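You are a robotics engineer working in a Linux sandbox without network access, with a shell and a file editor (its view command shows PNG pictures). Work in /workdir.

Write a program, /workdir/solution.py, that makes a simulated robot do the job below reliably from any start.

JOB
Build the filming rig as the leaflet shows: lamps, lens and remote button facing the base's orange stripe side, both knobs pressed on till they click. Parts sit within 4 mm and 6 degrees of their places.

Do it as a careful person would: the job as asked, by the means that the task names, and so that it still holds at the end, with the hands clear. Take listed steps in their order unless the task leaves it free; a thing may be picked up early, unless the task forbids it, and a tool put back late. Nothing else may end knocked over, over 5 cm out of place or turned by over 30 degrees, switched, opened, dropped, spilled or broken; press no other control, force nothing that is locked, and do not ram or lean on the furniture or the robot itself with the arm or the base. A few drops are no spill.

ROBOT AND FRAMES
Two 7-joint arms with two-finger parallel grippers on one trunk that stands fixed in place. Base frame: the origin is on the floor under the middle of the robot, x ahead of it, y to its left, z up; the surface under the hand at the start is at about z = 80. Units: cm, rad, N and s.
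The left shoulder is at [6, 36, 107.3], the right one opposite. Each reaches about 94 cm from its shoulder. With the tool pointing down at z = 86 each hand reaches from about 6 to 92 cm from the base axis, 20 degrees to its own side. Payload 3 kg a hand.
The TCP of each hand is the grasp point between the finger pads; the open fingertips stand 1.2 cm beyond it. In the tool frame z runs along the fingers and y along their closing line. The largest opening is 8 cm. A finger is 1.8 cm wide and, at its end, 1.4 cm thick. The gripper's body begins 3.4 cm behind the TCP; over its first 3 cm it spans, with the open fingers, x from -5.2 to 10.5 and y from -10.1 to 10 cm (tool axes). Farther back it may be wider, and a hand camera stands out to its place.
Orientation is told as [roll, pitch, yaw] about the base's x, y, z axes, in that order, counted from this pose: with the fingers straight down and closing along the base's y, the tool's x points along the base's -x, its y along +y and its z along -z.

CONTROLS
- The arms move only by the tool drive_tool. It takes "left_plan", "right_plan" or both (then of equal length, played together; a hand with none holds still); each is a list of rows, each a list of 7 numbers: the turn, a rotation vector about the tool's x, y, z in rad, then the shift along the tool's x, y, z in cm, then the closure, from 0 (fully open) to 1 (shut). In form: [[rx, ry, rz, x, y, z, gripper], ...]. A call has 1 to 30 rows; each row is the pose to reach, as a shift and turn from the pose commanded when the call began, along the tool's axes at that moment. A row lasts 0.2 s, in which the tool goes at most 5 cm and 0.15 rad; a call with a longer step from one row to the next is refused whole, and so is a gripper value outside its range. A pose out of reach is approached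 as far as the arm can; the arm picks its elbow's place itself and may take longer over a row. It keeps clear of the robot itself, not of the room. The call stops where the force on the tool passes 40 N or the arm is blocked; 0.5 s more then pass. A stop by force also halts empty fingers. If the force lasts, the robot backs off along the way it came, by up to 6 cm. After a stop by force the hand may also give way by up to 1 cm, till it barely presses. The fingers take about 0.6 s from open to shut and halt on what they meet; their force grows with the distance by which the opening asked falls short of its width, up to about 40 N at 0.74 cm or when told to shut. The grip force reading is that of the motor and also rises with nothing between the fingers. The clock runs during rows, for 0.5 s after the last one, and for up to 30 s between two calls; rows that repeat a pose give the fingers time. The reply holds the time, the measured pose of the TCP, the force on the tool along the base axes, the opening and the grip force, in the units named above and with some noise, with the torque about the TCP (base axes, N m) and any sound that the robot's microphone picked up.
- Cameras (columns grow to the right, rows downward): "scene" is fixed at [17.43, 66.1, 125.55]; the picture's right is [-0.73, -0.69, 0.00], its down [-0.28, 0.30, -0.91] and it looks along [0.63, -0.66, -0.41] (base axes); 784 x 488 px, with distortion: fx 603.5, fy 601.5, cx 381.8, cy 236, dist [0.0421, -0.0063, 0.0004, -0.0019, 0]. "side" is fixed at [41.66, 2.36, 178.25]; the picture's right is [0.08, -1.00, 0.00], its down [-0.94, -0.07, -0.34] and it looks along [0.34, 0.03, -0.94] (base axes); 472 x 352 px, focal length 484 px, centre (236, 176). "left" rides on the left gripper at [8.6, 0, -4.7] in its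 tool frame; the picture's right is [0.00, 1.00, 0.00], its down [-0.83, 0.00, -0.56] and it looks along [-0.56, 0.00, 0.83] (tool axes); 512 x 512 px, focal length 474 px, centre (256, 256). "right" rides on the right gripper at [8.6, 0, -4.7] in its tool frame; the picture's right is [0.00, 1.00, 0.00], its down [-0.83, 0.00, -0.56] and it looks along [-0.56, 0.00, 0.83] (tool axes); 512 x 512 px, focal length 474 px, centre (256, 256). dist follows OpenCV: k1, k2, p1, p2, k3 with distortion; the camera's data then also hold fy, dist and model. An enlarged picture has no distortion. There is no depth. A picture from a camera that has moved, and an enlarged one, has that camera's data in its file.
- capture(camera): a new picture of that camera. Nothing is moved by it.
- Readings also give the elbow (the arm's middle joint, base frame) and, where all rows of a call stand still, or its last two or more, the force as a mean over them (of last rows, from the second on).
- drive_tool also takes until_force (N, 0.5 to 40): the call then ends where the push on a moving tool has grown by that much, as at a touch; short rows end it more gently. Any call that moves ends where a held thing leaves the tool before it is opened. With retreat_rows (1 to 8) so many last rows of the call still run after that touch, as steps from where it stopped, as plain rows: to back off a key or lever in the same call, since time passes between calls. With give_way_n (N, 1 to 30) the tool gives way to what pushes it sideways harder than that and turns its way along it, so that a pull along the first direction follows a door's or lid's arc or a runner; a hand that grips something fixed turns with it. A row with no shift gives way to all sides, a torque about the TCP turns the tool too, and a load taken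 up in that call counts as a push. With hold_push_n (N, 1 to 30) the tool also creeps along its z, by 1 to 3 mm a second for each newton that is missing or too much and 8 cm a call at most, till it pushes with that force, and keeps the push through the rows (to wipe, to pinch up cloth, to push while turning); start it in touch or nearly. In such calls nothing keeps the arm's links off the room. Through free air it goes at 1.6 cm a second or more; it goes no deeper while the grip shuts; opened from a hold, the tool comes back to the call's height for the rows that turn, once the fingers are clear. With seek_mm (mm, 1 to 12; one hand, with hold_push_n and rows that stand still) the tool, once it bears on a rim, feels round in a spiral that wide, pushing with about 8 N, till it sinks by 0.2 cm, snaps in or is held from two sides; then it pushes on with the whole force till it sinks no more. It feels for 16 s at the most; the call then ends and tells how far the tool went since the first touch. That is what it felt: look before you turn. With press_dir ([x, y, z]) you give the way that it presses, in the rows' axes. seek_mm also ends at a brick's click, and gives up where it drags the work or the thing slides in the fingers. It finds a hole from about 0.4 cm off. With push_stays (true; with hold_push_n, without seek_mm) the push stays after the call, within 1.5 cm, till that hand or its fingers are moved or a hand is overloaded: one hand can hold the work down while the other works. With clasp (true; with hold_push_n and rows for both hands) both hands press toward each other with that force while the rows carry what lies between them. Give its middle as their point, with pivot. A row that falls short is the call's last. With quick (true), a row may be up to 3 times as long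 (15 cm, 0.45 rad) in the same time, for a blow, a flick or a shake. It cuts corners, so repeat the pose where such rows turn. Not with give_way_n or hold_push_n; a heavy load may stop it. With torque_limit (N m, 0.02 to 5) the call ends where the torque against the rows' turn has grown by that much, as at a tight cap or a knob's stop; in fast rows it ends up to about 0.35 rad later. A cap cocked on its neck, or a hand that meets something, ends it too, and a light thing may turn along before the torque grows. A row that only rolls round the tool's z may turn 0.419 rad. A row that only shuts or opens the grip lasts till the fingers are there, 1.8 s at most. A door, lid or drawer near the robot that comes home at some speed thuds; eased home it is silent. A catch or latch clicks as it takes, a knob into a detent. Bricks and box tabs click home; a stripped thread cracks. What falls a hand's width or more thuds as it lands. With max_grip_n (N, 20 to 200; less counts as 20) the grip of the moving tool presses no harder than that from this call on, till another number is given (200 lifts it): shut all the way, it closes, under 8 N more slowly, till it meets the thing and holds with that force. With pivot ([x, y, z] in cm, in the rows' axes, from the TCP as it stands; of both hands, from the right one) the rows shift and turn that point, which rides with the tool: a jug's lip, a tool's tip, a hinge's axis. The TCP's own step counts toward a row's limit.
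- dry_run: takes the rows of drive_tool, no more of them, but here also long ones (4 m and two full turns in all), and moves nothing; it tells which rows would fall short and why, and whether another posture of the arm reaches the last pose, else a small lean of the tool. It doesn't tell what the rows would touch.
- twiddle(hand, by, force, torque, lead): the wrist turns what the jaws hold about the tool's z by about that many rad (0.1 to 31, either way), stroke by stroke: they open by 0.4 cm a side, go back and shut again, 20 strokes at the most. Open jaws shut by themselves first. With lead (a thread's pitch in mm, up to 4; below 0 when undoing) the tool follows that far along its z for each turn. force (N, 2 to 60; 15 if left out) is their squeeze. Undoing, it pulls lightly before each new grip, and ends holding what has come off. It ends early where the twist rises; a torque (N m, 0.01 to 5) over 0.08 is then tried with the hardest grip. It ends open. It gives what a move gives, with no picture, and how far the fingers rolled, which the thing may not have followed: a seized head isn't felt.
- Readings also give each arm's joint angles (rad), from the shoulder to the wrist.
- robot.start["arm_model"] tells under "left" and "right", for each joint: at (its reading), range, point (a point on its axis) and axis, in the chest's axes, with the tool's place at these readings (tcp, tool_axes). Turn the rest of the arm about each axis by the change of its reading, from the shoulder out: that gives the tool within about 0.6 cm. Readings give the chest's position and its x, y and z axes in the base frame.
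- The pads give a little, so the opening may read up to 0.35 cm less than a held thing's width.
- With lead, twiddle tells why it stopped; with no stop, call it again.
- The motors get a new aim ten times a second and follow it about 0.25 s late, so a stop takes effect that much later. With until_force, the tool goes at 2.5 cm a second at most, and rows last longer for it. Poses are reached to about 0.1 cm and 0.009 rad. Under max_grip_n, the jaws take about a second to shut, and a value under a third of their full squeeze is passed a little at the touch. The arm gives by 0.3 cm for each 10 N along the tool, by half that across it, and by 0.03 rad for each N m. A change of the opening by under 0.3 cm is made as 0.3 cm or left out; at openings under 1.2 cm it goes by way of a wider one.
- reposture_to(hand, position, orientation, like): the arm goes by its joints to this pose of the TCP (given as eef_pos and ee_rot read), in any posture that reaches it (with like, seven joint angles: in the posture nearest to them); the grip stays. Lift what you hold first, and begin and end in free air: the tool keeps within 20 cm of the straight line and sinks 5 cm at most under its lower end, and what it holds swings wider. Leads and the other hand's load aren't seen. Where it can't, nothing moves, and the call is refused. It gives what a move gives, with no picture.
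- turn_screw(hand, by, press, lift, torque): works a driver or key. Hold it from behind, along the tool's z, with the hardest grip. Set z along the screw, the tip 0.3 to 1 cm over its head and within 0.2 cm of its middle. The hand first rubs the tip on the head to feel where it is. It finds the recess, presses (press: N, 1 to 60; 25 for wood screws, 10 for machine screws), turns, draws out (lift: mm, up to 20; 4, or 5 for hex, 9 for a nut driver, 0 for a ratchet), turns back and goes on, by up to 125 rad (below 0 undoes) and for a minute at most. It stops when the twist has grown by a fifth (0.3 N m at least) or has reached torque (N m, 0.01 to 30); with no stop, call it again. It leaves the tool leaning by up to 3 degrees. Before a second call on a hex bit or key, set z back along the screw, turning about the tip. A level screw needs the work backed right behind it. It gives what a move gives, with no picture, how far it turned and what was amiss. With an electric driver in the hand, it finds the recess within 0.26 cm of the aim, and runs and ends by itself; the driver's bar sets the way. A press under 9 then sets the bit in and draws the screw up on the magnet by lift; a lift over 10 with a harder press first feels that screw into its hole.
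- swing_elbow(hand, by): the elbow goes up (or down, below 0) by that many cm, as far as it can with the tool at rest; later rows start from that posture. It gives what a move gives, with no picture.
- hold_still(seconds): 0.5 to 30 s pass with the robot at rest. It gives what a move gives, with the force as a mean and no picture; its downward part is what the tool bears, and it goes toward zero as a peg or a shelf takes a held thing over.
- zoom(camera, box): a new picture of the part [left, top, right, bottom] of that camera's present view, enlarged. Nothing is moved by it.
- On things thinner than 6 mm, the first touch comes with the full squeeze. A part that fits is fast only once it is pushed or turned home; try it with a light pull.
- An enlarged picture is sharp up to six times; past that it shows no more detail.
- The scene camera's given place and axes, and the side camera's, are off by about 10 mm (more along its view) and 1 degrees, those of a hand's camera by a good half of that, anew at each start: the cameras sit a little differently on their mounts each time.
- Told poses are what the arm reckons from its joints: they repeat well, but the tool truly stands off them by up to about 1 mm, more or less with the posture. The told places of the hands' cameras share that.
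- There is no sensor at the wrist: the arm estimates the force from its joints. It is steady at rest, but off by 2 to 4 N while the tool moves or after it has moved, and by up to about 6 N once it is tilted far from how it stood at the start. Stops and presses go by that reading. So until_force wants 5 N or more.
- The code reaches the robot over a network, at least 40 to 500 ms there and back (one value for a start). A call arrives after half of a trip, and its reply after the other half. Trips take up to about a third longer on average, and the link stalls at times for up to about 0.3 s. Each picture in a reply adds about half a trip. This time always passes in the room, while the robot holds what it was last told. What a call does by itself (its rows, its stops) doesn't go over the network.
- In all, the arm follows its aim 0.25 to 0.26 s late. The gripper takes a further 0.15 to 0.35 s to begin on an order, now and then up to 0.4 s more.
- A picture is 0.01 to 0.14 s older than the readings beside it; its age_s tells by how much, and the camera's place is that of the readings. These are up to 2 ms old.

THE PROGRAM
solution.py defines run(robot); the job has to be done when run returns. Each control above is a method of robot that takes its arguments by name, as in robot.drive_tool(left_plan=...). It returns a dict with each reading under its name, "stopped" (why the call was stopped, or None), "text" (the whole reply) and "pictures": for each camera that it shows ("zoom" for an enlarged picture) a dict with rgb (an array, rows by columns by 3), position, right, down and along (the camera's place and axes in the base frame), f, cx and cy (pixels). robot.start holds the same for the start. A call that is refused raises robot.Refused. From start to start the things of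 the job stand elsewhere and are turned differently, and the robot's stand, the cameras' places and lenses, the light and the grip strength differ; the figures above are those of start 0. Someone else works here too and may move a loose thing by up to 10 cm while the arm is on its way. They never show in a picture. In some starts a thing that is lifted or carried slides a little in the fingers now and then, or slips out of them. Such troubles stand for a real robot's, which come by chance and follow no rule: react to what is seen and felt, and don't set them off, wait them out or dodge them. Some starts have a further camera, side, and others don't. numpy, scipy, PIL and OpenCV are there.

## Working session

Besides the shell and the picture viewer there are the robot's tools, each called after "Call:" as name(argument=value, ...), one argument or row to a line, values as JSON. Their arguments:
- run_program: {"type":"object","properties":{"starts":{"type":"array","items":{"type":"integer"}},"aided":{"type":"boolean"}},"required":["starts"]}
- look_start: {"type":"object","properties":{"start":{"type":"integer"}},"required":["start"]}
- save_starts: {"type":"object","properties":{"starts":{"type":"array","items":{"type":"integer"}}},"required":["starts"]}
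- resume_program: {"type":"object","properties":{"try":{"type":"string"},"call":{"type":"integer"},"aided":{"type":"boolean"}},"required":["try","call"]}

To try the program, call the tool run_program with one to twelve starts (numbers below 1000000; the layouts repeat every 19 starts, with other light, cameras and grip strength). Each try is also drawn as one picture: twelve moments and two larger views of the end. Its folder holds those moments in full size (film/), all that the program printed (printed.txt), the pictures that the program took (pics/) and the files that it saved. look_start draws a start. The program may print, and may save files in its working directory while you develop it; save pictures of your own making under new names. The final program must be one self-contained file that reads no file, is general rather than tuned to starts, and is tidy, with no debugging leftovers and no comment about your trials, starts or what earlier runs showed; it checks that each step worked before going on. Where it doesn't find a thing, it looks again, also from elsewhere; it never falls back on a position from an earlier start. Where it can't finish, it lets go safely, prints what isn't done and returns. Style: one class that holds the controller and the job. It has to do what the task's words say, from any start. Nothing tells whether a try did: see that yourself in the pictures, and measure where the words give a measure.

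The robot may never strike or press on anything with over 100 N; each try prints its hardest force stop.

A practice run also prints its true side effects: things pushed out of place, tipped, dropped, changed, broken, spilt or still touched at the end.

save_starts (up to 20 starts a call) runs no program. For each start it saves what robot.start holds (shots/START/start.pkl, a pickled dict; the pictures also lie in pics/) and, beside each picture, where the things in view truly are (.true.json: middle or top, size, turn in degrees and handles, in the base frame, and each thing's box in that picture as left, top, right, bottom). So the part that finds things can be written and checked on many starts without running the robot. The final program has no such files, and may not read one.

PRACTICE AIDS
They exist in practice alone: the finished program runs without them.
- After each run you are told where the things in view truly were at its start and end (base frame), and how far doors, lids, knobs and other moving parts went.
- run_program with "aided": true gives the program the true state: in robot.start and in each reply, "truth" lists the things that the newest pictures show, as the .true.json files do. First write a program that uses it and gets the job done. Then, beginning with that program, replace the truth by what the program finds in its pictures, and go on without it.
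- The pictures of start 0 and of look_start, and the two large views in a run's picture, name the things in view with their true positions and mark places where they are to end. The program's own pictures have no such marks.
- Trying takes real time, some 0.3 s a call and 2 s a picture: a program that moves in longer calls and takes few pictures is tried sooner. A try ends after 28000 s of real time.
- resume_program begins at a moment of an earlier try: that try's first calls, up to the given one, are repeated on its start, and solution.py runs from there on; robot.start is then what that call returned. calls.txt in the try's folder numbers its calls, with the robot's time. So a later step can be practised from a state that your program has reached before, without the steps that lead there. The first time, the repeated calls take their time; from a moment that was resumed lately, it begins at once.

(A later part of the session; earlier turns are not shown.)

Call:
run_program(
  starts=[1,4,5,8,14,17],
  aided=true,
)

```text
start 1: the program ran to its end; ended at 984 s after 408 calls; force stops 0; side effects: none; picture: runs/018_start1/film.png
truly, at the start (base frame, cm): rig base middle [67.3, -10.0, 82.5], turned -90.0 degrees; long post middle [57.3, 10.5, 86.4], turned -90.0 degrees; long post middle [69.3, 10.5, 86.4], turned -90.0 degrees; short post middle [63.3, 10.5, 84.4], turned -90.0 degrees; lamp head middle [58.0, 19.0, 84.0], turned -90.0 degrees; battery pack middle [56.8, -40.0, 83.1], turned -90.0 degrees; orange filter middle [72.0, -31.5, 84.8], turned -90.0 degrees; lamp head middle [68.0, 19.0, 84.0], turned -90.0 degrees; battery pack middle [56.8, -46.0, 83.1], turned -90.0 degrees; blue filter middle [65.5, -31.5, 84.8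], turned -90.0 degrees; camera cradle middle [76.8, 21.0, 82.2], turned -90.0 degrees; pocket camera middle [64.9, -43.0, 82.8], turned -90.0 degrees; stick microphone middle [75.3, 10.5, 84.5], turned -90.0 degrees; microphone windshield middle [73.8, -43.0, 82.6], turned -90.0 degrees; shutter remote middle [58.8, -31.5, 83.5], turned -90.0 degrees; lamp knob middle [49.6, 21.2, 81.0], turned 81.0 degrees
truly, at the end (base frame, cm): rig base middle [67.3, -10.0, 82.5], turned -90.0 degrees; long post middle [69.2, -21.0, 87.6], turned -180.0 degrees; long post middle [69.2, 1.0, 87.6], turned -90.0 degrees; short post middle [69.1, -10.0, 85.6], turned 180.0 degrees; lamp head middle [70.1, -21.0, 94.4], turned -90.0 degrees; battery pack middle [71.7, 1.0, 93.8], turned -90.0 degrees; orange filter middle [68.0, 1.0, 95.3], turned -90.0 degrees; lamp head middle [70.1, 1.0, 94.4], turned -90.0 degrees; battery pack middle [71.7, -21.0, 93.8], turned -90.0 degrees; blue filter middle [68.1, -21.1, 95.3], turned -90.0 degrees; camera cradle middle [69.1, -10.0, 89.0], turned 90.0 degrees; pocket camera middle [68.8, -10.0, 91.9], turned -90.0 degrees; stick microphone middle [64.7, -4.4, 85.7], turned -95.0 degrees; microphone windshield middle [64.7, -4.4, 88.7], turned -49.0 degrees; shutter remote middle [64.7, -15.6, 84.7], turned -89.0 degrees; lamp knob middle [69.8, -21.0, 97.9], turned -102.0 degrees
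Setback: the long post slipped out of the fingers.
Setback: the fingers missed the camera.
Setback: the camera slipped out of the fingers.
Setback: the lamp slipped out of the fingers.
Setback: the battery slipped out of the fingers.
Setback: the knob slipped out of the fingers.
The rig is built.
time 983.8 done 16

start 4: the program ran to its end; ended at 848 s after 302 calls; force stops 5, the hardest at 56 N; side effects: none; picture: runs/018_start4/film.png
truly, at the start (base frame, cm): rig base middle [72.3, 5.0, 82.5], turned -90.0 degrees; long post middle [62.3, 25.5, 86.4], turned -90.0 degrees; long post middle [74.3, 25.5, 86.4], turned -90.0 degrees; short post middle [68.3, 25.5, 84.4], turned -90.0 degrees; lamp head middle [63.0, 34.0, 84.0], turned -90.0 degrees; battery pack middle [51.7, -22.6, 80.8], turned 131.0 degrees; orange filter middle [77.0, -16.5, 84.8], turned -90.0 degrees; lamp head middle [73.0, 34.0, 84.0], turned -90.0 degrees; battery pack middle [51.3, -13.9, 82.6], turned 162.0 degrees; blue filter middle [70.5, -16.5, 84.8], turned -90.0 degrees; camera cradle middle [81.8, 36.0, 82.2], turned -90.0 degrees; pocket camera middle [69.9, -28.0, 82.8], turned -90.0 degrees; stick microphone middle [80.3, 25.5, 84.5], turned -90.0 degrees; microphone windshield middle [78.8, -28.0, 82.6], turned -90.0 degrees; shutter remote middle [63.8, -16.5, 83.5], turned -90.0 degrees; lamp knob middle [62.3, 41.0, 81.2], turned -90.0 degrees
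truly, at the end (base frame, cm): rig base middle [72.3, 5.0, 82.5], turned -90.0 degrees; long post middle [74.1, -6.0, 87.6], turned -90.0 degrees; long post middle [74.1, 16.0, 87.6], turned -90.0 degrees; short post middle [74.1, 5.0, 85.6], turned 180.0 degrees; lamp head middle [63.0, 34.0, 84.0], turned -90.0 degrees; battery pack middle [51.7, -22.6, 80.8], turned 131.0 degrees; orange filter middle [77.0, -16.5, 84.8], turned -90.0 degrees; lamp head middle [73.0, 34.0, 84.0], turned -90.0 degrees; battery pack middle [51.3, -13.9, 82.6], turned 162.0 degrees; blue filter middle [70.5, -16.5, 84.8], turned -90.0 degrees; camera cradle middle [81.8, 36.0, 82.2], turned -90.0 degrees; pocket camera middle [69.9, -28.0, 82.8], turned -90.0 degrees; stick microphone middle [69.7, 10.6, 85.7], turned -113.0 degrees; microphone windshield middle [69.7, 10.7, 88.7], turned -142.0 degrees; shutter remote middle [69.7, -0.6, 84.7], turned -90.0 degrees; lamp knob middle [62.3, 41.0, 81.2], turned -90.0 degrees
Setback: the microphone slipped out of the fingers.
Setback: the long post slipped out of the fingers.
Setback: no grasp brings the long post to its place.
Setback: no grasp brings the long post to its place.
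Setback: no grasp brings the long post to its place.
Setback: no grasp brings the long post to its place.
Setback: no grasp brings the long post to its place.
Setback: no grasp brings the long post to its place.
Setback: the fingers missed the long post.
Setback: the fingers missed the long post.
Setback: the fingers missed the long post.
Setback: the left hand was stopped on its way.
Setback: the left hand was stopped on its way.
Setback: the left hand was stopped on its way.
Setback: the left hand was stopped on its way.
Setback: the left hand was stopped on its way.
Stopped: too many setbacks.
Not done: left post, cradle, camera, right lamp, left lamp, right battery, left battery, orange filter, blue filter, right knob, left knob.
time 847.5 done 5

start 5: the program ran to its end; ended at 1389 s after 480 calls; force stops 0; side effects: none; picture: runs/018_start5/film.png
truly, at the start (base frame, cm): rig base middle [72.3, -5.0, 82.5], turned -90.0 degrees; long post middle [62.3, 15.5, 86.4], turned -90.0 degrees; long post middle [74.3, 15.5, 86.4], turned -90.0 degrees; short post middle [68.3, 15.5, 84.4], turned -90.0 degrees; lamp head middle [63.0, 24.0, 84.0], turned -90.0 degrees; battery pack middle [49.6, -32.6, 82.6], turned 6.0 degrees; orange filter middle [77.0, -26.5, 84.8], turned -90.0 degrees; lamp head middle [73.0, 24.0, 84.0], turned -90.0 degrees; battery pack middle [61.8, -41.0, 83.1], turned -90.0 degrees; blue filter middle [70.5, -26.5, 84.8], turned -90.0 degrees; camera cradle middle [81.8, 26.0, 82.2], turned -90.0 degrees; pocket camera middle [69.9, -38.0, 82.8], turned -90.0 degrees; stick microphone middle [80.3, 15.5, 84.5], turned -90.0 degrees; microphone windshield middle [78.8, -38.0, 82.6], turned -90.0 degrees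; shutter remote middle [63.8, -26.5, 83.5], turned -90.0 degrees; lamp knob middle [62.3, 31.0, 81.2], turned -90.0 degrees
truly, at the end (base frame, cm): rig base middle [72.3, -5.0, 82.5], turned -90.0 degrees; long post middle [74.2, -16.0, 87.6], turned 180.0 degrees; long post middle [74.2, 6.0, 87.6], turned -90.0 degrees; short post middle [74.1, -5.0, 85.6], turned 90.0 degrees; lamp head middle [75.0, -16.1, 94.4], turned -90.0 degrees; battery pack middle [76.4, 6.0, 93.9], turned 90.0 degrees; orange filter middle [80.5, -26.3, 82.3], turned -90.0 degrees; lamp head middle [74.9, 6.0, 94.4], turned -90.0 degrees; battery pack middle [76.5, -16.0, 93.8], turned -90.0 degrees; blue filter middle [70.6, -26.5, 84.8], turned -90.0 degrees; camera cradle middle [74.1, -5.0, 89.0], turned 89.0 degrees; pocket camera middle [73.7, -5.1, 91.9], turned -91.0 degrees; stick microphone middle [69.7, 0.6, 85.7], turned -22.0 degrees; microphone windshield middle [69.7, 0.6, 88.7], turned -104.0 degrees; shutter remote middle [69.7, -10.6, 84.7], turned -89.0 degrees; lamp knob middle [62.3, 31.0, 81.2], turned -90.0 degrees
Setback: the microphone slipped out of the fingers.
Setback: the windshield slipped out of the fingers.
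Setback: the windshield does not seem to be in its seat.
Setback: the short post slipped out of the fingers.
Setback: the orange filter slipped out of the fingers.
Setback: no grasp brings the orange filter to its place.
Setback: no grasp brings the orange filter to its place.
Stopped: the orange filter is not to be found.
Not done: orange filter, blue filter, right knob, left knob.
time 1388.7 done 12

start 8: the program ran to its end; ended at 1262 s after 505 calls; force stops 0; side effects: none; picture: runs/018_start8/film.png
truly, at the start (base frame, cm): rig base middle [67.3, 5.0, 82.5], turned -90.0 degrees; long post middle [57.3, 25.5, 86.4], turned -90.0 degrees; long post middle [69.3, 25.5, 86.4], turned -90.0 degrees; short post middle [63.3, 25.5, 84.4], turned -90.0 degrees; lamp head middle [58.0, 34.0, 84.0], turned -90.0 degrees; battery pack middle [47.6, -16.2, 82.6], turned -90.0 degrees; orange filter middle [72.0, -16.5, 84.8], turned -90.0 degrees; lamp head middle [68.0, 34.0, 84.0], turned -90.0 degrees; battery pack middle [56.8, -31.0, 83.1], turned -90.0 degrees; blue filter middle [65.5, -16.5, 84.8], turned -90.0 degrees; camera cradle middle [76.8, 36.0, 82.2], turned -90.0 degrees; pocket camera middle [64.9, -28.0, 82.8], turned -90.0 degrees; stick microphone middle [75.3, 25.5, 84.5], turned -90.0 degrees; microphone windshield middle [73.8, -28.0, 82.6], turned -90.0 degrees; shutter remote middle [58.8, -16.5, 83.5], turned -90.0 degrees; lamp knob middle [57.3, 41.0, 81.2], turned -90.0 degrees
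truly, at the end (base frame, cm): rig base middle [67.3, 5.0, 82.5], turned -90.0 degrees; long post middle [69.2, 16.0, 87.6], turned -90.0 degrees; long post middle [69.2, -6.0, 87.6], turned -90.0 degrees; short post middle [69.1, 5.0, 85.6], turned 180.0 degrees; lamp head middle [70.0, 16.0, 94.4], turned -90.0 degrees; battery pack middle [71.5, 15.9, 93.8], turned -90.0 degrees; orange filter middle [67.9, 15.9, 95.3], turned -90.0 degrees; lamp head middle [70.1, -6.1, 94.4], turned -90.0 degrees; battery pack middle [71.7, -6.1, 93.8], turned -90.0 degrees; blue filter middle [68.1, -6.1, 95.3], turned -90.0 degrees; camera cradle middle [69.1, 5.0, 89.0], turned -90.0 degrees; pocket camera middle [68.7, 4.9, 91.9], turned -90.0 degrees; stick microphone middle [64.7, 10.6, 85.7], turned -90.0 degrees; microphone windshield middle [64.7, 10.6, 88.7], turned -57.0 degrees; shutter remote middle [64.8, -0.6, 84.7], turned -90.0 degrees; lamp knob middle [69.8, -6.1, 97.9], turned -88.0 degrees
Setback: the remote slipped out of the fingers.
Setback: no grasp brings the remote to its place.
Setback: the fingers missed the remote.
Setback: the fingers missed the remote.
Setback: no grasp brings the remote to its place.
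Setback: no grasp brings the remote to its place.
Setback: the long post slipped out of the fingers.
Setback: the lamp slipped out of the fingers.
Setback: the battery slipped out of the fingers.
Setback: the knob slipped out of the fingers.
The rig is built.
time 1262.2 done 16

start 14: the program ran to its end; ended at 90 s after 35 calls; force stops 0; side effects: none; picture: runs/018_start14/film.png
truly, at the start (base frame, cm): rig base middle [72.3, 0.0, 82.5], turned -90.0 degrees; long post middle [62.3, 20.5, 86.4], turned -90.0 degrees; long post middle [74.3, 20.5, 86.4], turned -90.0 degrees; short post middle [68.3, 20.5, 84.4], turned -90.0 degrees; lamp head middle [63.0, 29.0, 84.0], turned -90.0 degrees; battery pack middle [61.8, -30.0, 83.1], turned -90.0 degrees; orange filter middle [77.0, -21.5, 84.8], turned -90.0 degrees; lamp head middle [73.0, 29.0, 84.0], turned -90.0 degrees; battery pack middle [50.6, -28.4, 82.6], turned -73.0 degrees; blue filter middle [70.5, -21.5, 84.8], turned -90.0 degrees; camera cradle middle [81.8, 31.0, 82.2], turned -90.0 degrees; pocket camera middle [69.9, -33.0, 82.8], turned -90.0 degrees; stick microphone middle [80.3, 20.5, 84.5], turned -90.0 degrees; microphone windshield middle [78.8, -33.0, 82.6], turned -90.0 degrees; shutter remote middle [63.8, -21.5, 83.5], turned -90.0 degrees; lamp knob middle [62.3, 36.0, 81.2], turned -90.0 degrees
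truly, at the end (base frame, cm): rig base middle [72.3, 0.0, 82.5], turned -90.0 degrees; long post middle [62.3, 20.5, 86.4], turned -90.0 degrees; long post middle [74.3, 20.5, 86.4], turned -90.0 degrees; short post middle [68.3, 20.5, 84.4], turned -90.0 degrees; lamp head middle [63.0, 29.0, 84.0], turned -90.0 degrees; battery pack middle [61.8, -30.0, 83.1], turned -90.0 degrees; orange filter middle [77.0, -21.5, 84.8], turned -90.0 degrees; lamp head middle [73.0, 29.0, 84.0], turned -90.0 degrees; battery pack middle [50.6, -28.4, 82.6], turned -73.0 degrees; blue filter middle [70.5, -21.5, 84.8], turned -90.0 degrees; camera cradle middle [81.8, 31.0, 82.2], turned -90.0 degrees; pocket camera middle [69.9, -33.0, 82.8], turned -90.0 degrees; stick microphone middle [80.3, 20.6, 84.6], turned -83.0 degrees; microphone windshield middle [78.8, -33.0, 82.6], turned -90.0 degrees; shutter remote middle [63.8, -21.5, 83.5], turned -90.0 degrees; lamp knob middle [62.3, 36.0, 81.2], turned -90.0 degrees
Setback: the microphone slipped out of the fingers.
FAILED ^
  File "solution.py", line 848, in drive
    self.reading = self.robot.drive_tool(**self.rows(hand, poses[:count]), **options)
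                   ~~~~~~~~~~~~~~~~~~~~~^^^^^^^^^^^^^^^^^^^^^^^^^^^^^^^^^^^^^^^^^^^^^
  File "solution.py", line 1509, in g
    _w('DROP', _B[0].working.load.kind, 'row', i)
               ^^^^^^^^^^^^^^^^^^^^^^^
AttributeError: 'NoneType' object has no attribute 'kind'

time 90.4 done 0

start 17: the program ran to its end; ended at 1200 s after 458 calls; force stops 0; side effects: none; picture: runs/018_start17/film.png
truly, at the start (base frame, cm): rig base middle [77.3, -5.0, 82.5], turned -90.0 degrees; long post middle [67.3, 15.5, 86.4], turned -90.0 degrees; long post middle [79.3, 15.5, 86.4], turned -90.0 degrees; short post middle [73.3, 15.5, 84.4], turned -90.0 degrees; lamp head middle [68.0, 24.0, 84.0], turned -90.0 degrees; battery pack middle [57.3, -25.2, 82.6], turned -33.0 degrees; orange filter middle [82.0, -26.5, 84.8], turned -90.0 degrees; lamp head middle [78.0, 24.0, 84.0], turned -90.0 degrees; battery pack middle [53.8, -34.1, 82.6], turned 151.0 degrees; blue filter middle [75.5, -26.5, 84.8], turned -90.0 degrees; camera cradle middle [86.8, 26.0, 82.2], turned -90.0 degrees; pocket camera middle [74.9, -38.0, 82.8], turned -90.0 degrees; stick microphone middle [85.3, 15.5, 84.5], turned -90.0 degrees; microphone windshield middle [83.8, -38.0, 82.6], turned -90.0 degrees; shutter remote middle [68.8, -26.5, 83.5], turned -90.0 degrees; lamp knob middle [67.3, 31.0, 81.2], turned -90.0 degrees
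truly, at the end (base frame, cm): rig base middle [77.3, -5.0, 82.5], turned -90.0 degrees; long post middle [79.2, -16.0, 87.6], turned -90.0 degrees; long post middle [79.2, 6.0, 87.6], turned -90.0 degrees; short post middle [79.1, -5.0, 85.6], turned 90.0 degrees; lamp head middle [79.9, 6.0, 94.4], turned -90.0 degrees; battery pack middle [81.5, -15.9, 93.8], turned -89.0 degrees; orange filter middle [86.0, -26.8, 82.2], turned -88.0 degrees; lamp head middle [80.0, -16.0, 94.4], turned -89.0 degrees; battery pack middle [81.5, 5.9, 93.8], turned 89.0 degrees; blue filter middle [75.6, -26.5, 84.8], turned -90.0 degrees; camera cradle middle [79.1, -5.0, 89.0], turned -91.0 degrees; pocket camera middle [78.7, -5.0, 91.9], turned -92.0 degrees; stick microphone middle [74.7, 0.6, 85.7], turned -45.0 degrees; microphone windshield middle [74.7, 0.6, 88.7], turned -142.0 degrees; shutter remote middle [74.7, -10.6, 84.7], turned -90.0 degrees; lamp knob middle [67.3, 31.0, 81.2], turned -90.0 degrees
Setback: the microphone slipped out of the fingers.
Setback: no grasp brings the microphone to its place.
Setback: the short post slipped out of the fingers.
Setback: the battery slipped out of the fingers.
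Setback: the battery slipped out of the fingers.
Setback: the orange filter slipped out of the fingers.
Setback: no grasp brings the orange filter to its place.
Setback: no grasp brings the orange filter to its place.
Setback: no grasp brings the orange filter to its place.
Stopped: the orange filter is not to be found.
Not done: orange filter, blue filter, right knob, left knob.
time 1200.0 done 12
```

```bash
cd /workdir && ls runs | tail -7 && grep -c "" src/*.py && grep -n "find_in_seat\|odd_grasps" src/*.py | head; for s in 4 5; do echo == $s; awk '/DROP/{f=1} /DONE/{if(f)print; f=0} f' runs/018_start$s/trace.txt | grep -E "DROP|PLAN|FOUND|EXC in adv|DONE|< (take|insert) False|repos|dry" | cut -c1-175; done
```

```text
017_start6
018_start1
018_start14
018_start17
018_start4
018_start5
018_start8
src/a_geometry.py:88
src/b_shapes.py:212
src/c_vision.py:289
src/d_plan.py:206
src/e_job.py:686
src/d_plan.py:169:def odd_grasps(kind):
src/e_job.py:341:            self.find_in_seat(part, pictures[-2:])
src/e_job.py:348:    def find_in_seat(self, part, pictures):
src/e_job.py:466:        for ways in (grasps, odd_grasps):
== 4
[  90.6 c35] DROP microphone row 4
[  93.0 c35] EXC in advance RuntimeError('the microphone slipped out of the fingers')
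[ 111.0 c44] FOUND microphone [71.3  12.82 85.75] [ -1.1   0.6 162.2] cpu 15 err [-0.   -0.08  0.05] tilt 0/1
[ 111.0 c45] PLAN microphone left cost 0.4 w1.8  [0.  0.  5.9] [-1. -1.] -18 11.7 -> [ 0. -0.] -30 12.1 cpu 0.6
[ 148.0 c59] DONE microphone [-0.02  0.02  0.02] [-0.2 -0.  -0. ] abs [69.74 10.59 85.78] [-0.2 -0.1 -0. ]
[ 272.2 c129] DROP long post row 4
[ 274.9 c129] EXC in advance RuntimeError('the long post slipped out of the fingers')
[ 295.6 c138] FOUND long post [85.8  11.59 81.5 ] [ 81.9 -59.5  60.5] cpu 13 err [11.7  -4.41 -6.1 ] tilt 0/95 BIG
[ 295.6 c138] EXC in advance RuntimeError('no grasp brings the long post to its place')
[ 330.2 c147] FOUND long post [86.29 -1.71 80.29] [ 96.8 -22.2  26.1] cpu 14 err [12.19  4.29 -7.31] tilt 0/98 BIG
[ 330.2 c147] EXC in advance RuntimeError('no grasp brings the long post to its place')
[ 369.4 c157] FOUND long post [86.16  5.98 80.67] [-32.  101.5 120.5] cpu 14 err [ 12.06 -10.02  -6.93] tilt 0/81 BIG
[ 369.4 c157] EXC in advance RuntimeError('no grasp brings the long post to its place')
[ 406.2 c167] FOUND long post [86.24 -0.12 80.43] [ 56.  -94.2  90.1] cpu 14 err [12.14  5.88 -7.17] tilt 0/94 BIG
[ 406.2 c167] EXC in advance RuntimeError('no grasp brings the long post to its place')
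[ 446.3 c177] FOUND long post [86.12  9.88 80.82] [ 49.9 -91.7  92.4] cpu 13 err [12.02 -6.12 -6.78] tilt 0/89 BIG
[ 446.3 c177] EXC in advance RuntimeError('no grasp brings the long post to its place')
[ 482.2 c187] FOUND long post [85.89  0.48 80.98] [-82.6  49.6  44.8] cpu 16 err [11.79  6.48 -6.62] tilt 0/93 BIG
[ 482.2 c187] EXC in advance RuntimeError('no grasp brings the long post to its place')
[ 519.7 c196] FOUND long post [87.22 -0.01 84.88] [-45.1  39.9 148.4] cpu 13 err [13.12  5.99 -2.72] tilt 0/43 BIG
[ 519.7 c197] PLAN left post left cost 3.2 w1.58  [0.  0.  9.3] [-29. -12.] -24 0.9 -> [ 0. 15.] 0 4.0 cpu 3.5
[ 539.3 c199] < take False
[ 539.3 c200] PLAN left post left cost 7.3 w1.58  [0.39 0.   9.8 ] [-38. -17.] 57 1.3 -> [ 0. -0.] 0 9.2 cpu 6.4
[ 550.4 c202] < take False
[ 550.4 c203] PLAN left post left cost 3.1 w1.58  [0.  0.  9.3] [-32. -24.] -200 4.6 -> [ 0. -0.] 0 9.6 cpu 3.6
[ 565.8 c207] < take False
[ 565.8 c208] PLAN left post left cost 2.8 w1.58  [0.  0.  9.3] [-24. -19.] 44 1.3 -> [  0. -24.] 0 17.1 cpu 0.3
[ 576.7 c211] < take False
[ 576.7 c212] PLAN left post left cost 2.7 w1.58  [0.  0.  9.3] [-33. -21.] -193 4.9 -> [ 0. -7.] 0 12.0 cpu 0.3
[ 587.3 c215] < take False
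[ 587.3 c216] PLAN left post left cost 3.5 w1.58  [0.7 0.  9.3] [-29. -17.] 48 1.5 -> [  0. -24.] 0 17.7 cpu 3.3
[ 600.8 c219] < take False
[ 600.8 c220] PLAN left post left cost 2.9 w1.58  [0.  0.  9.3] [-39. -25.] -191 5.4 -> [ 0. -0.] 0 9.6 cpu 0.3
[ 611.7 c223] < take False
[ 611.7 c224] PLAN left post left cost 8.2 w1.58  [ 0.84   0.    11.379] [-25. -16.] 56 1.2 -> [  0. -30.] 0 19.3 cpu 7.0
[ 629.6 c227] < take False
[ 629.6 c228] PLAN left post left cost 3.1 w1.58  [0.  0.  9.3] [-42. -28.] -187 5.1 -> [0. 7.] 0 7.0 cpu 2.8
[ 643.0 c231] < take False
[ 643.0 c232] PLAN left post left cost 8.6 w1.58  [-1.026  0.     9.536] [-13. -23.] -117 2.1 -> [45. -0.] -90 3.3 cpu 6.9
[ 663.4 c239] EXC in advance RuntimeError('the fingers missed the long post')
[ 674.0 c245] PLAN left post left cost 8.8 w1.58  [1.026 0.    9.536] [-17. -24.] -115 2.7 -> [45. -0.] -90 3.3 cpu 6.9
[ 700.1 c253] EXC in advance RuntimeError('the fingers missed the long post')
[ 710.6 c259] PLAN left post left cost 9.8 w1.58  [-0.7  0.   9.3] [-24. -25.] 68 3.3 -> [-45.  -0.] -90 12.4 cpu 3.1
[ 730.2 c266] EXC in advance RuntimeError('the fingers missed the long post')
[ 742.4 c272] PLAN left post left cost 5.5 w1.58  [0.7 0.  9.3] [-37. -24.] 67 4.1 -> [-34.  -0.] -90 12.2 cpu 2.4
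[ 753.1 c273] EXC in advance RuntimeError('the left hand was stopped on its way')
[ 765.4 c279] PLAN left post left cost 7.0 w1.58  [-0.7  0.   9.3] [-37. -24.] 67 4.1 -> [-34.  -0.] -90 12.2 cpu 2.7
[ 775.9 c280] EXC in advance RuntimeError('the left hand was stopped on its way')
[ 788.3 c286] PLAN left post left cost 7.0 w1.58  [0.7 0.  9.3] [-37. -24.] 67 4.1 -> [-34.  -0.] -90 12.2 cpu 2.7
[ 798.1 c287] EXC in advance RuntimeError('the left hand was stopped on its way')
[ 810.3 c293] PLAN left post left cost 8.2 w1.58 STATION [52.  5. 80.] [0.7 0.  9.3] [-37. -24.] 67 4.1 -> [-24. -24.] -45 35.7 cpu 2.6
[ 820.9 c294] EXC in advance RuntimeError('the left hand was stopped on its way')
[ 833.0 c300] PLAN left post left cost 8.2 w1.58 STATION [52.  5. 80.] [-0.7  0.   9.3] [-37. -24.] 67 4.1 -> [-24. -24.] -45 35.7 cpu 2.6
[ 843.7 c301] EXC in advance RuntimeError('the left hand was stopped on its way')
== 5
[  99.0 c35] DROP microphone row 5
[ 101.7 c35] EXC in advance RuntimeError('the microphone slipped out of the fingers')
[ 121.0 c44] FOUND microphone [57.39  3.64 80.99] [ 56.1 -76.5  56.4] cpu 15 err [ 0.09  0.04 -0.41] tilt 90/90
[ 151.4 c46] PLAN microphone right cost 14.9 w1.8 STATION [65.  9. 81.] [0.62 0.   5.9 ] [-0.  0.] 73 17.3 -> [0. 0.] 45 12.7 cpu 11.7
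[ 182.1 c61] PLAN microphone left cost 5.5 w1.8  [0.62 0.   5.9 ] [ 39. -40.] -136 18.5 -> [-17. -29.] -30 18.0 cpu 4.8
[ 189.3 c64] < take False
[ 199.3 c68] FOUND microphone [61.33 -0.15 81.38] [ 43.5 -81.8  43.8] cpu 13 err [ 0.03 -0.05 -0.02] tilt 90/90
[ 199.3 c69] PLAN microphone left cost 6.0 w1.8  [0.62 0.   5.9 ] [ 37. -25.] -124 11.9 -> [-23. -39.] -30 19.3 cpu 4.9
[ 249.5 c84] DONE microphone [-0.01 -0.01  0.  ] [-0.8 -0.5  0. ] abs [69.71  0.59 85.76] [-0.9 -0.5 -0.2]
[ 292.5 c108] DROP windshield row 5
[ 295.2 c108] EXC in advance RuntimeError('the windshield slipped out of the fingers')
[ 313.7 c117] FOUND windshield [ 76.27 -19.68  83.86] [-66.8 -67.7 -69.9] cpu 6 err [ 0.07 -0.18  0.16] tilt 87/87
[ 313.7 c118] PLAN windshield right cost 9.1 w3.4  [0.52 0.   2.4 ] [-27.  -0.] 91 5.7 -> [ -0. -60.] 0 18.8 cpu 4.4
[ 342.4 c126] < insert False
[ 342.4 c127] PLAN windshield right cost 2.6 w3.4  [ 0.742 -0.008  2.614] [ -0. -60.] 0 19.8 -> [ -1. -39.] 0 17.0 cpu 0.1
[ 364.3 c136] EXC in advance RuntimeError('the windshield does not seem to be in its seat')
[ 386.1 c145] repos l 0 {'hand': 'left', 'position': [40.0, 45.0, 114.0], 'orientation': [0, 0, 0], 'like': [0.161, -0.175, 0.108, 2.143, 0.021, 1.173, 0.26]} [40.0, 44.96, 11
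[ 391.7 c146] PLAN windshield left cost 0.8 w3.4  [0.  0.  3.3] [  1. -14.] -30 12.4 -> [-1.  6.] 0 5.9 cpu 0.3
[ 418.5 c160] DONE windshield [0. 0. 0.] [ 0.  0. -0.] abs [69.7   0.57 88.72] [-0.2 -0.  -0. ]
[ 476.7 c188] DROP short post row 7
[ 479.9 c188] EXC in advance RuntimeError('the short post slipped out of the fingers')
[ 500.2 c197] FOUND short post [68.77 11.1  83.11] [-51.5 -74.9 -60.2] cpu 11 err [ 0.07  0.   -0.09] tilt 86/86
[ 500.2 c198] PLAN short post left cost 28.2 w1.58 STATION [49.  8. 81.] [0.7 0.  5.9] [ 5. -2.] -72 11.4 -> [-0.  0.] -45 23.5 cpu 7.7
[ 549.7 c213] PLAN short post right cost 7.2 w1.58 STATION [52.  6. 80.] [0.7 0.  5.9] [-32. -32.] 135 16.2 -> [ 32. -32.] 45 29.5 cpu 4.1
[ 699.0 c261] FOUND short post [51.46  5.88 83.48] [167.8 -65.    0.2] cpu 100 err [ 0.06 -0.12 -0.02] tilt 0/180
[ 731.5 c263] PLAN short post left cost 0.9 w1.58  [0.  0.  5.9] [-5. -5.] -42 28.6 -> [-7. -0.] -90 2.5 cpu 0.7
[ 758.4 c277] DONE short post [ 0.03 -0.01  0.02] [ 0.2  0.  -0.5] abs [74.22 -5.12 85.59] [ 0.1  0.  -0.7]
[1014.3 c400] DROP orange filter row 0
[1016.3 c400] EXC in advance RuntimeError('the orange filter slipped out of the fingers')
[1043.4 c410] FOUND orange filter [ 80.49 -26.4   82.36] [ -0.4 116.1  -1.4] cpu 12 err [-0.01 -0.1   0.06] tilt 116/116
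[1043.4 c410] EXC in advance RuntimeError('no grasp brings the orange filter to its place')
[1190.4 c444] FOUND orange filter [ 80.49 -26.36  82.33] [ -0.6 116.3  -1.4] cpu 125 err [-0.01 -0.06  0.03] tilt 116/116
[1190.4 c444] EXC in advance RuntimeError('no grasp brings the orange filter to its place')
[1355.7 c479] EXC in advance LookupError('the orange filter is not to be found')
```

```bash
cd /workdir && for s in 1 8 17; do echo == $s; awk '/DROP/{f=1} /DONE/{if(f)print; f=0} f' runs/018_start$s/trace.txt | grep -E "DROP|PLAN|FOUND|EXC in adv|< (take|insert) False|dry" | grep -v slipped | cut -c1-150; done; grep -E "picture" runs/018_start4/trace.txt | grep -E "c13[0-9]\]|c19[5-9]\]"
```

```text
== 1
[ 260.1 c113] DROP long post row 1
[ 284.0 c122] FOUND long post [69.3  10.45 86.34] [ 125.5 -129.     0.1] cpu 13 err [-0.   -0.05 -0.06] tilt 0/180
[ 284.0 c123] PLAN left post left cost 0.5 w1.58  [0.  0.  9.3] [-0. -0.] -2 12.3 -> [-0.  0.] 0 8.4 cpu 0.3
[ 431.0 c183] DROP camera row 5
[ 457.9 c193] FOUND camera [ 69.25 -26.42  84.  ] [35.3  0.1  0.3] cpu 16 err [-0.05 -0.12 -0.  ] tilt 35/35
[ 457.9 c194] PLAN camera right cost 3.6 w2.78  [0.   1.55 3.7 ] [28.  0.] 90 16.9 -> [-7.  1.] 90 10.1 cpu 1.0
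[ 516.5 c216] DROP lamp row 1
[ 543.6 c226] FOUND lamp [58.06 19.13 83.94] [-0.1 -0.3 -0.4] cpu 19 err [-0.04 -0.07 -0.06] tilt 0/0
[ 566.1 c228] PLAN right lamp right cost 0.6 w5.6  [0. 0. 5.] [-0. -0.] 0 5.4 -> [ 0. -1.] -1 15.5 cpu 0.9
[ 710.1 c297] DROP battery row 0
[ 735.5 c306] FOUND battery [46.66  0.87 82.54] [ -0.    0.1 134.4] cpu 9 err [-0.14 -0.03 -0.06] tilt 0/0
[ 735.5 c307] PLAN left battery left cost 1.3 w3.8  [-0.7  0.   4.3] [-0.  0.] -46 26.2 -> [0. 0.] 0 5.4 cpu 0.7
[ 899.1 c378] DROP knob row 3
[ 927.4 c387] FOUND knob [62.9  25.93 81.19] [  0.   -0.  -95.3] cpu 5 err [ -6.9   46.93 -16.71] tilt 3/0 BIG
[ 927.4 c388] PLAN left knob left cost 1.3 w1.8  [0.  0.  1.7] [-0. -0.] -5 22.7 -> [0. 4.] -1 5.4 cpu 1.1
== 8
[ 120.7 c51] DROP remote row 5
[ 141.4 c60] FOUND remote [79.77  6.17 81.64] [-93.8 -33.5 -41.2] cpu 15 err [15.07  6.77 -3.06] tilt 0/97 BIG
[ 141.4 c61] PLAN remote right cost 30.8 w5.2 STATION [45.  7. 81.] [ 0.233 -1.969  2.6  ] [-10. -31.] 174 2.5 -> [ 11. -11.] 45 28.0 cpu 2.8
[ 166.9 c64] < take False
[ 181.8 c70] FOUND remote [81.42 18.78 82.97] [ 42.7 -30.5  10.3] cpu 14 err [16.72 19.38 -1.73] tilt 0/52 BIG
[ 181.8 c70] EXC in advance RuntimeError('no grasp brings the remote to its place')
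[ 217.0 c79] FOUND remote [82.18  9.86 81.93] [-28.9 109.  110.6] cpu 13 err [17.48 10.46 -2.77] tilt 0/89 BIG
[ 217.0 c80] PLAN remote left cost 29.5 w5.2 STATION [45.  3. 81.] [-0.033  0.869  2.6  ] [  1. -15.] -1 5.0 -> [11. 11.] -45 24.0 cpu 2.1
[ 234.2 c82] < take False
[ 234.2 c83] PLAN remote left cost 30.4 w5.2 STATION [45.  3. 81.] [-0.033  1.969  2.6  ] [  7. -14.] 5 4.3 -> [11. 11.] -45 24.1 cpu 2.4
[ 248.3 c90] EXC in advance RuntimeError('the fingers missed the remote')
[ 258.4 c96] PLAN remote left cost 30.7 w5.2 STATION [45.  3. 81.] [0.  2.  2.6] [  9. -28.] 4 7.4 -> [-0. -0.] -45 29.6 cpu 2.4
[ 276.4 c103] EXC in advance RuntimeError('the fingers missed the remote')
[ 286.9 c109] PLAN remote left cost 31.9 w5.2 STATION [48.  7. 81.] [0.433 1.969 2.6  ] [ 11. -44.] -176 10.0 -> [11. 11.] -45 23.7 cpu 2.4
[ 300.8 c112] < take False
[ 311.9 c117] FOUND remote [81.8   9.78 83.07] [  1.3 -29.4  -0.7] cpu 12 err [17.1  10.38 -1.63] tilt 0/29 BIG
[ 311.9 c118] PLAN remote left cost 2.3 w3  [0.88 0.   4.2 ] [  1. -14.] 0 4.8 -> [-0. 15.] 0 6.0 cpu 0.2
[ 327.0 c120] < take False
[ 334.3 c124] FOUND remote [82.85 21.89 82.58] [-11.9 -31.   -5.1] cpu 13 err [18.15 22.49 -2.12] tilt 0/33 BIG
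[ 334.3 c125] PLAN remote left cost 6.1 w1.2  [ 0.    -1.333  5.669] [  2. -31.] -91 12.7 -> [15. -0.] -90 7.7 cpu 1.8
[ 354.6 c127] < take False
[ 354.6 c127] EXC in advance RuntimeError('no grasp brings the remote to its place')
[ 376.4 c136] FOUND remote [81.92 20.21 83.33] [-148.4   -7.1  -37.1] cpu 14 err [17.22 20.81 -1.37] tilt 0/141 BIG
[ 376.4 c137] PLAN remote left cost 32.9 w1.2 STATION [55. 14. 82.] [ 0.  -1.1  0.4] [ -3. -28.] -92 12.4 -> [ 42. -42.] -135 28.5 cpu 3.2
[ 398.3 c139] < take False
[ 398.3 c140] PLAN remote left cost 37.6 w3.0 STATION [46.  5. 85.] [-0.433  0.     0.631] [ 29. -41.] -178 11.1 -> [11. 11.] -45 23.7 cpu 2.7
[ 407.0 c142] < take False
[ 419.6 c147] FOUND remote [77.85 25.43 83.87] [  25.5  117.5 -105.9] cpu 15 err [13.15 26.03 -0.83] tilt 0/95 BIG
[ 419.6 c148] PLAN remote left cost 30.6 w5.2 STATION [45.  3. 81.] [ 0.  -1.1  2.6] [  6. -12.] -178 12.1 -> [-11. -11.] -45 34.1 cpu 3.0
[ 446.5 c151] < take False
[ 457.3 c156] FOUND remote [84.4   9.61 81.98] [-99.5 -17.5 -47.2] cpu 12 err [19.7  10.21 -2.72] tilt 0/97 BIG
[ 457.3 c156] EXC in advance RuntimeError('no grasp brings the remote to its place')
[ 490.9 c165] FOUND remote [71.17  4.46 83.77] [-79.5 -11.1  -9.5] cpu 14 err [ 6.47  5.06 -0.93] tilt 0/80 BIG
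[ 511.4 c167] PLAN remote right cost 29.5 w5.2 STATION [48.  3. 81.] [-0.  -0.9  2.6] [ 10. -13.] 1 9.6 -> [0. 0.] 45 22.9 cpu 3.8
[ 515.6 c169] < take False
[ 527.1 c174] FOUND remote [78.12 -2.33 83.82] [-22.4 -39.3  -7.1] cpu 15 err [13.42 -1.73 -0.88] tilt 0/45 BIG
[ 527.1 c175] PLAN remote left cost 2.8 w3  [0.88 0.   4.2 ] [-23. -23.] -10 8.2 -> [ 0. 15.] 0 6.0 cpu 0.2
[ 545.5 c177] < take False
[ 557.1 c182] FOUND remote [64.58 -0.63 84.77] [0.6 0.5 0.4] cpu 13 err [-0.12 -0.03  0.07] tilt 0/1
[ 557.1 c183] PLAN remote right cost 1.8 w3  [0.  0.  4.2] [1. 0.] 0 12.2 -> [ 0. -0.] 0 12.1 cpu 0.3
[ 687.4 c250] DROP long post row 1
[ 709.8 c259] FOUND long post [57.28 25.54 86.37] [ -0.    0.1 -89.5] cpu 15 err [-0.02  0.04 -0.03] tilt 0/0
[ 709.8 c260] PLAN left post left cost 0.5 w1.58  [0.  0.  9.3] [0. 0.] 0 28.2 -> [-0.  0.] 0 14.3 cpu 0.4
[ 849.1 c329] DROP lamp row 4
[ 873.2 c338] FOUND lamp [62.25 36.   83.26] [-87.5  24.3 -24.3] cpu 16 err [-0.05 -0.   -0.04] tilt 90/90
[ 873.2 c339] PLAN left lamp left cost 5.4 w2.6 STATION [46. 17. 80.] [0. 0. 5.] [-48.  29.] 59 11.0 -> [ -0. -34.] 0 43.5 cpu 2.5
[ 918.4 c353] PLAN left lamp left cost 0.6 w5.6  [0. 0. 5.] [0. 0.] -90 35.7 -> [0. 0.] 0 13.7 cpu 0.6
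[1002.9 c395] DROP battery row 5
[1028.8 c404] FOUND battery [53.18 -8.55 83.07] [  -0.2   -0.1 -178.6] cpu 7 err [-0.02 -0.05 -0.03] tilt 0/0
[1028.8 c405] PLAN left battery left cost 1.4 w3.8  [0.7 0.  4.3] [-0.  0.] 1 15.3 -> [0. 0.] 0 11.0 cpu 0.7
[1175.5 c475] DROP knob row 7
[1206.2 c484] FOUND knob [57.91 32.49 81.21] [-0. -0. 97.] cpu 6 err [-11.89  38.59 -16.69] tilt 3/0 BIG
[1206.2 c485] PLAN left knob left cost 1.4 w1.8  [0.  0.  1.7] [-0. -0.] -53 28.5 -> [0. 2.] -1 12.0 cpu 1.3
== 17
[  91.6 c35] DROP microphone row 4
[ 111.7 c44] FOUND microphone [ 95.68 -12.67  80.89] [ 56.2 -76.9  56.2] cpu 16 err [ 14.08 -21.87  -2.11] tilt 90/90 BIG
[ 111.7 c44] EXC in advance RuntimeError('no grasp brings the microphone to its place')
[ 170.7 c58] FOUND microphone [81.73  9.13 82.88] [ 67.5 -69.6  68.3] cpu 30 err [ 0.13 -0.07 -0.12] tilt 90/89
[ 194.6 c60] PLAN microphone left cost 12.0 w1.8 STATION [70. -2. 81.] [-0.6   0.    2.25] [-1.  0.] -92 0.8 -> [-0.  0.] -135 6.7 cpu 5.1
[ 217.8 c74] PLAN microphone left cost 6.1 w1.8  [-0.62  0.    5.9 ] [ 40. -40.] -135 7.1 -> [-17. -29.] -30 13.7 cpu 4.3
[ 342.8 c144] DROP short post row 7
[ 363.8 c153] FOUND short post [69.79  9.62 82.21] [-118.5   28.7   89.1] cpu 12 err [-0.01 -0.08  0.01] tilt 103/103
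[ 363.8 c154] PLAN short post left cost 12.8 w1.58 STATION [67. -5. 80.] [-0.869  0.     3.733] [ -9. -28.] -38 20.1 -> [  0. -75.] -180 17.5 cpu 8.6
[ 418.4 c171] PLAN short post right cost 3.1 w1.58  [0.7 0.  5.9] [0. 7.] 1 10.6 -> [-7. -0.] 90 0.6 cpu 2.0
[ 636.7 c289] DROP battery row 1
[ 660.1 c298] FOUND battery [ 57.05 -25.04  82.55] [   0.     0.1 -123. ] cpu 8 err [ 0.05 -0.04 -0.05] tilt 0/0
[ 660.1 c299] PLAN right battery right cost 1.8 w3.8  [0.7 0.  4.3] [ 6. -4.] 57 29.6 -> [ 0. -7.] 1 4.1 cpu 1.3
[ 709.4 c321] DROP battery row 6
[ 731.3 c330] FOUND battery [ 54.4  -23.44  80.76] [-55.9  76.9  55.8] cpu 9 err [ 0.1  -0.04 -0.04] tilt 90/90
[ 731.3 c331] PLAN left battery right cost 10.0 w3.8 STATION [67.  6. 80.] [0.7 0.  4.6] [-43.  14.] 72 18.3 -> [ -0. -45.] 0 16.2 cpu 5.4
[ 775.4 c346] PLAN left battery left cost 3.1 w3.8  [0.7 0.  4.6] [ -0. -15.] 0 16.4 -> [ -0. -15.] -1 3.4 cpu 3.3
[ 815.3 c369] DROP orange filter row 2
[ 841.3 c379] FOUND orange filter [ 86.06 -26.91  82.1 ] [ -0.7 113.3   2.3] cpu 12 err [ 0.06 -0.11 -0.1 ] tilt 113/113
[ 841.3 c379] EXC in advance RuntimeError('no grasp brings the orange filter to its place')
[ 874.5 c388] FOUND orange filter [ 86.03 -26.85  82.12] [ -1.8 113.3   0.8] cpu 12 err [ 0.03 -0.05 -0.08] tilt 113/113
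[ 874.5 c388] EXC in advance RuntimeError('no grasp brings the orange filter to its place')
[1009.2 c422] FOUND orange filter [ 86.06 -26.86  82.1 ] [-149.2   -1.9  -98.4] cpu 116 err [ 0.06 -0.06 -0.1 ] tilt 113/113
[1009.2 c422] EXC in advance RuntimeError('no grasp brings the orange filter to its place')
[1167.4 c457] EXC in advance LookupError('the orange filter is not to be found')
[ 280.2 c132] picture 38
[ 284.7 c134] picture 39
[ 291.8 c136] picture 40
[ 295.6 c138] picture 41
[ 519.7 c196] picture 65
[ 539.3 c199] picture 66
```

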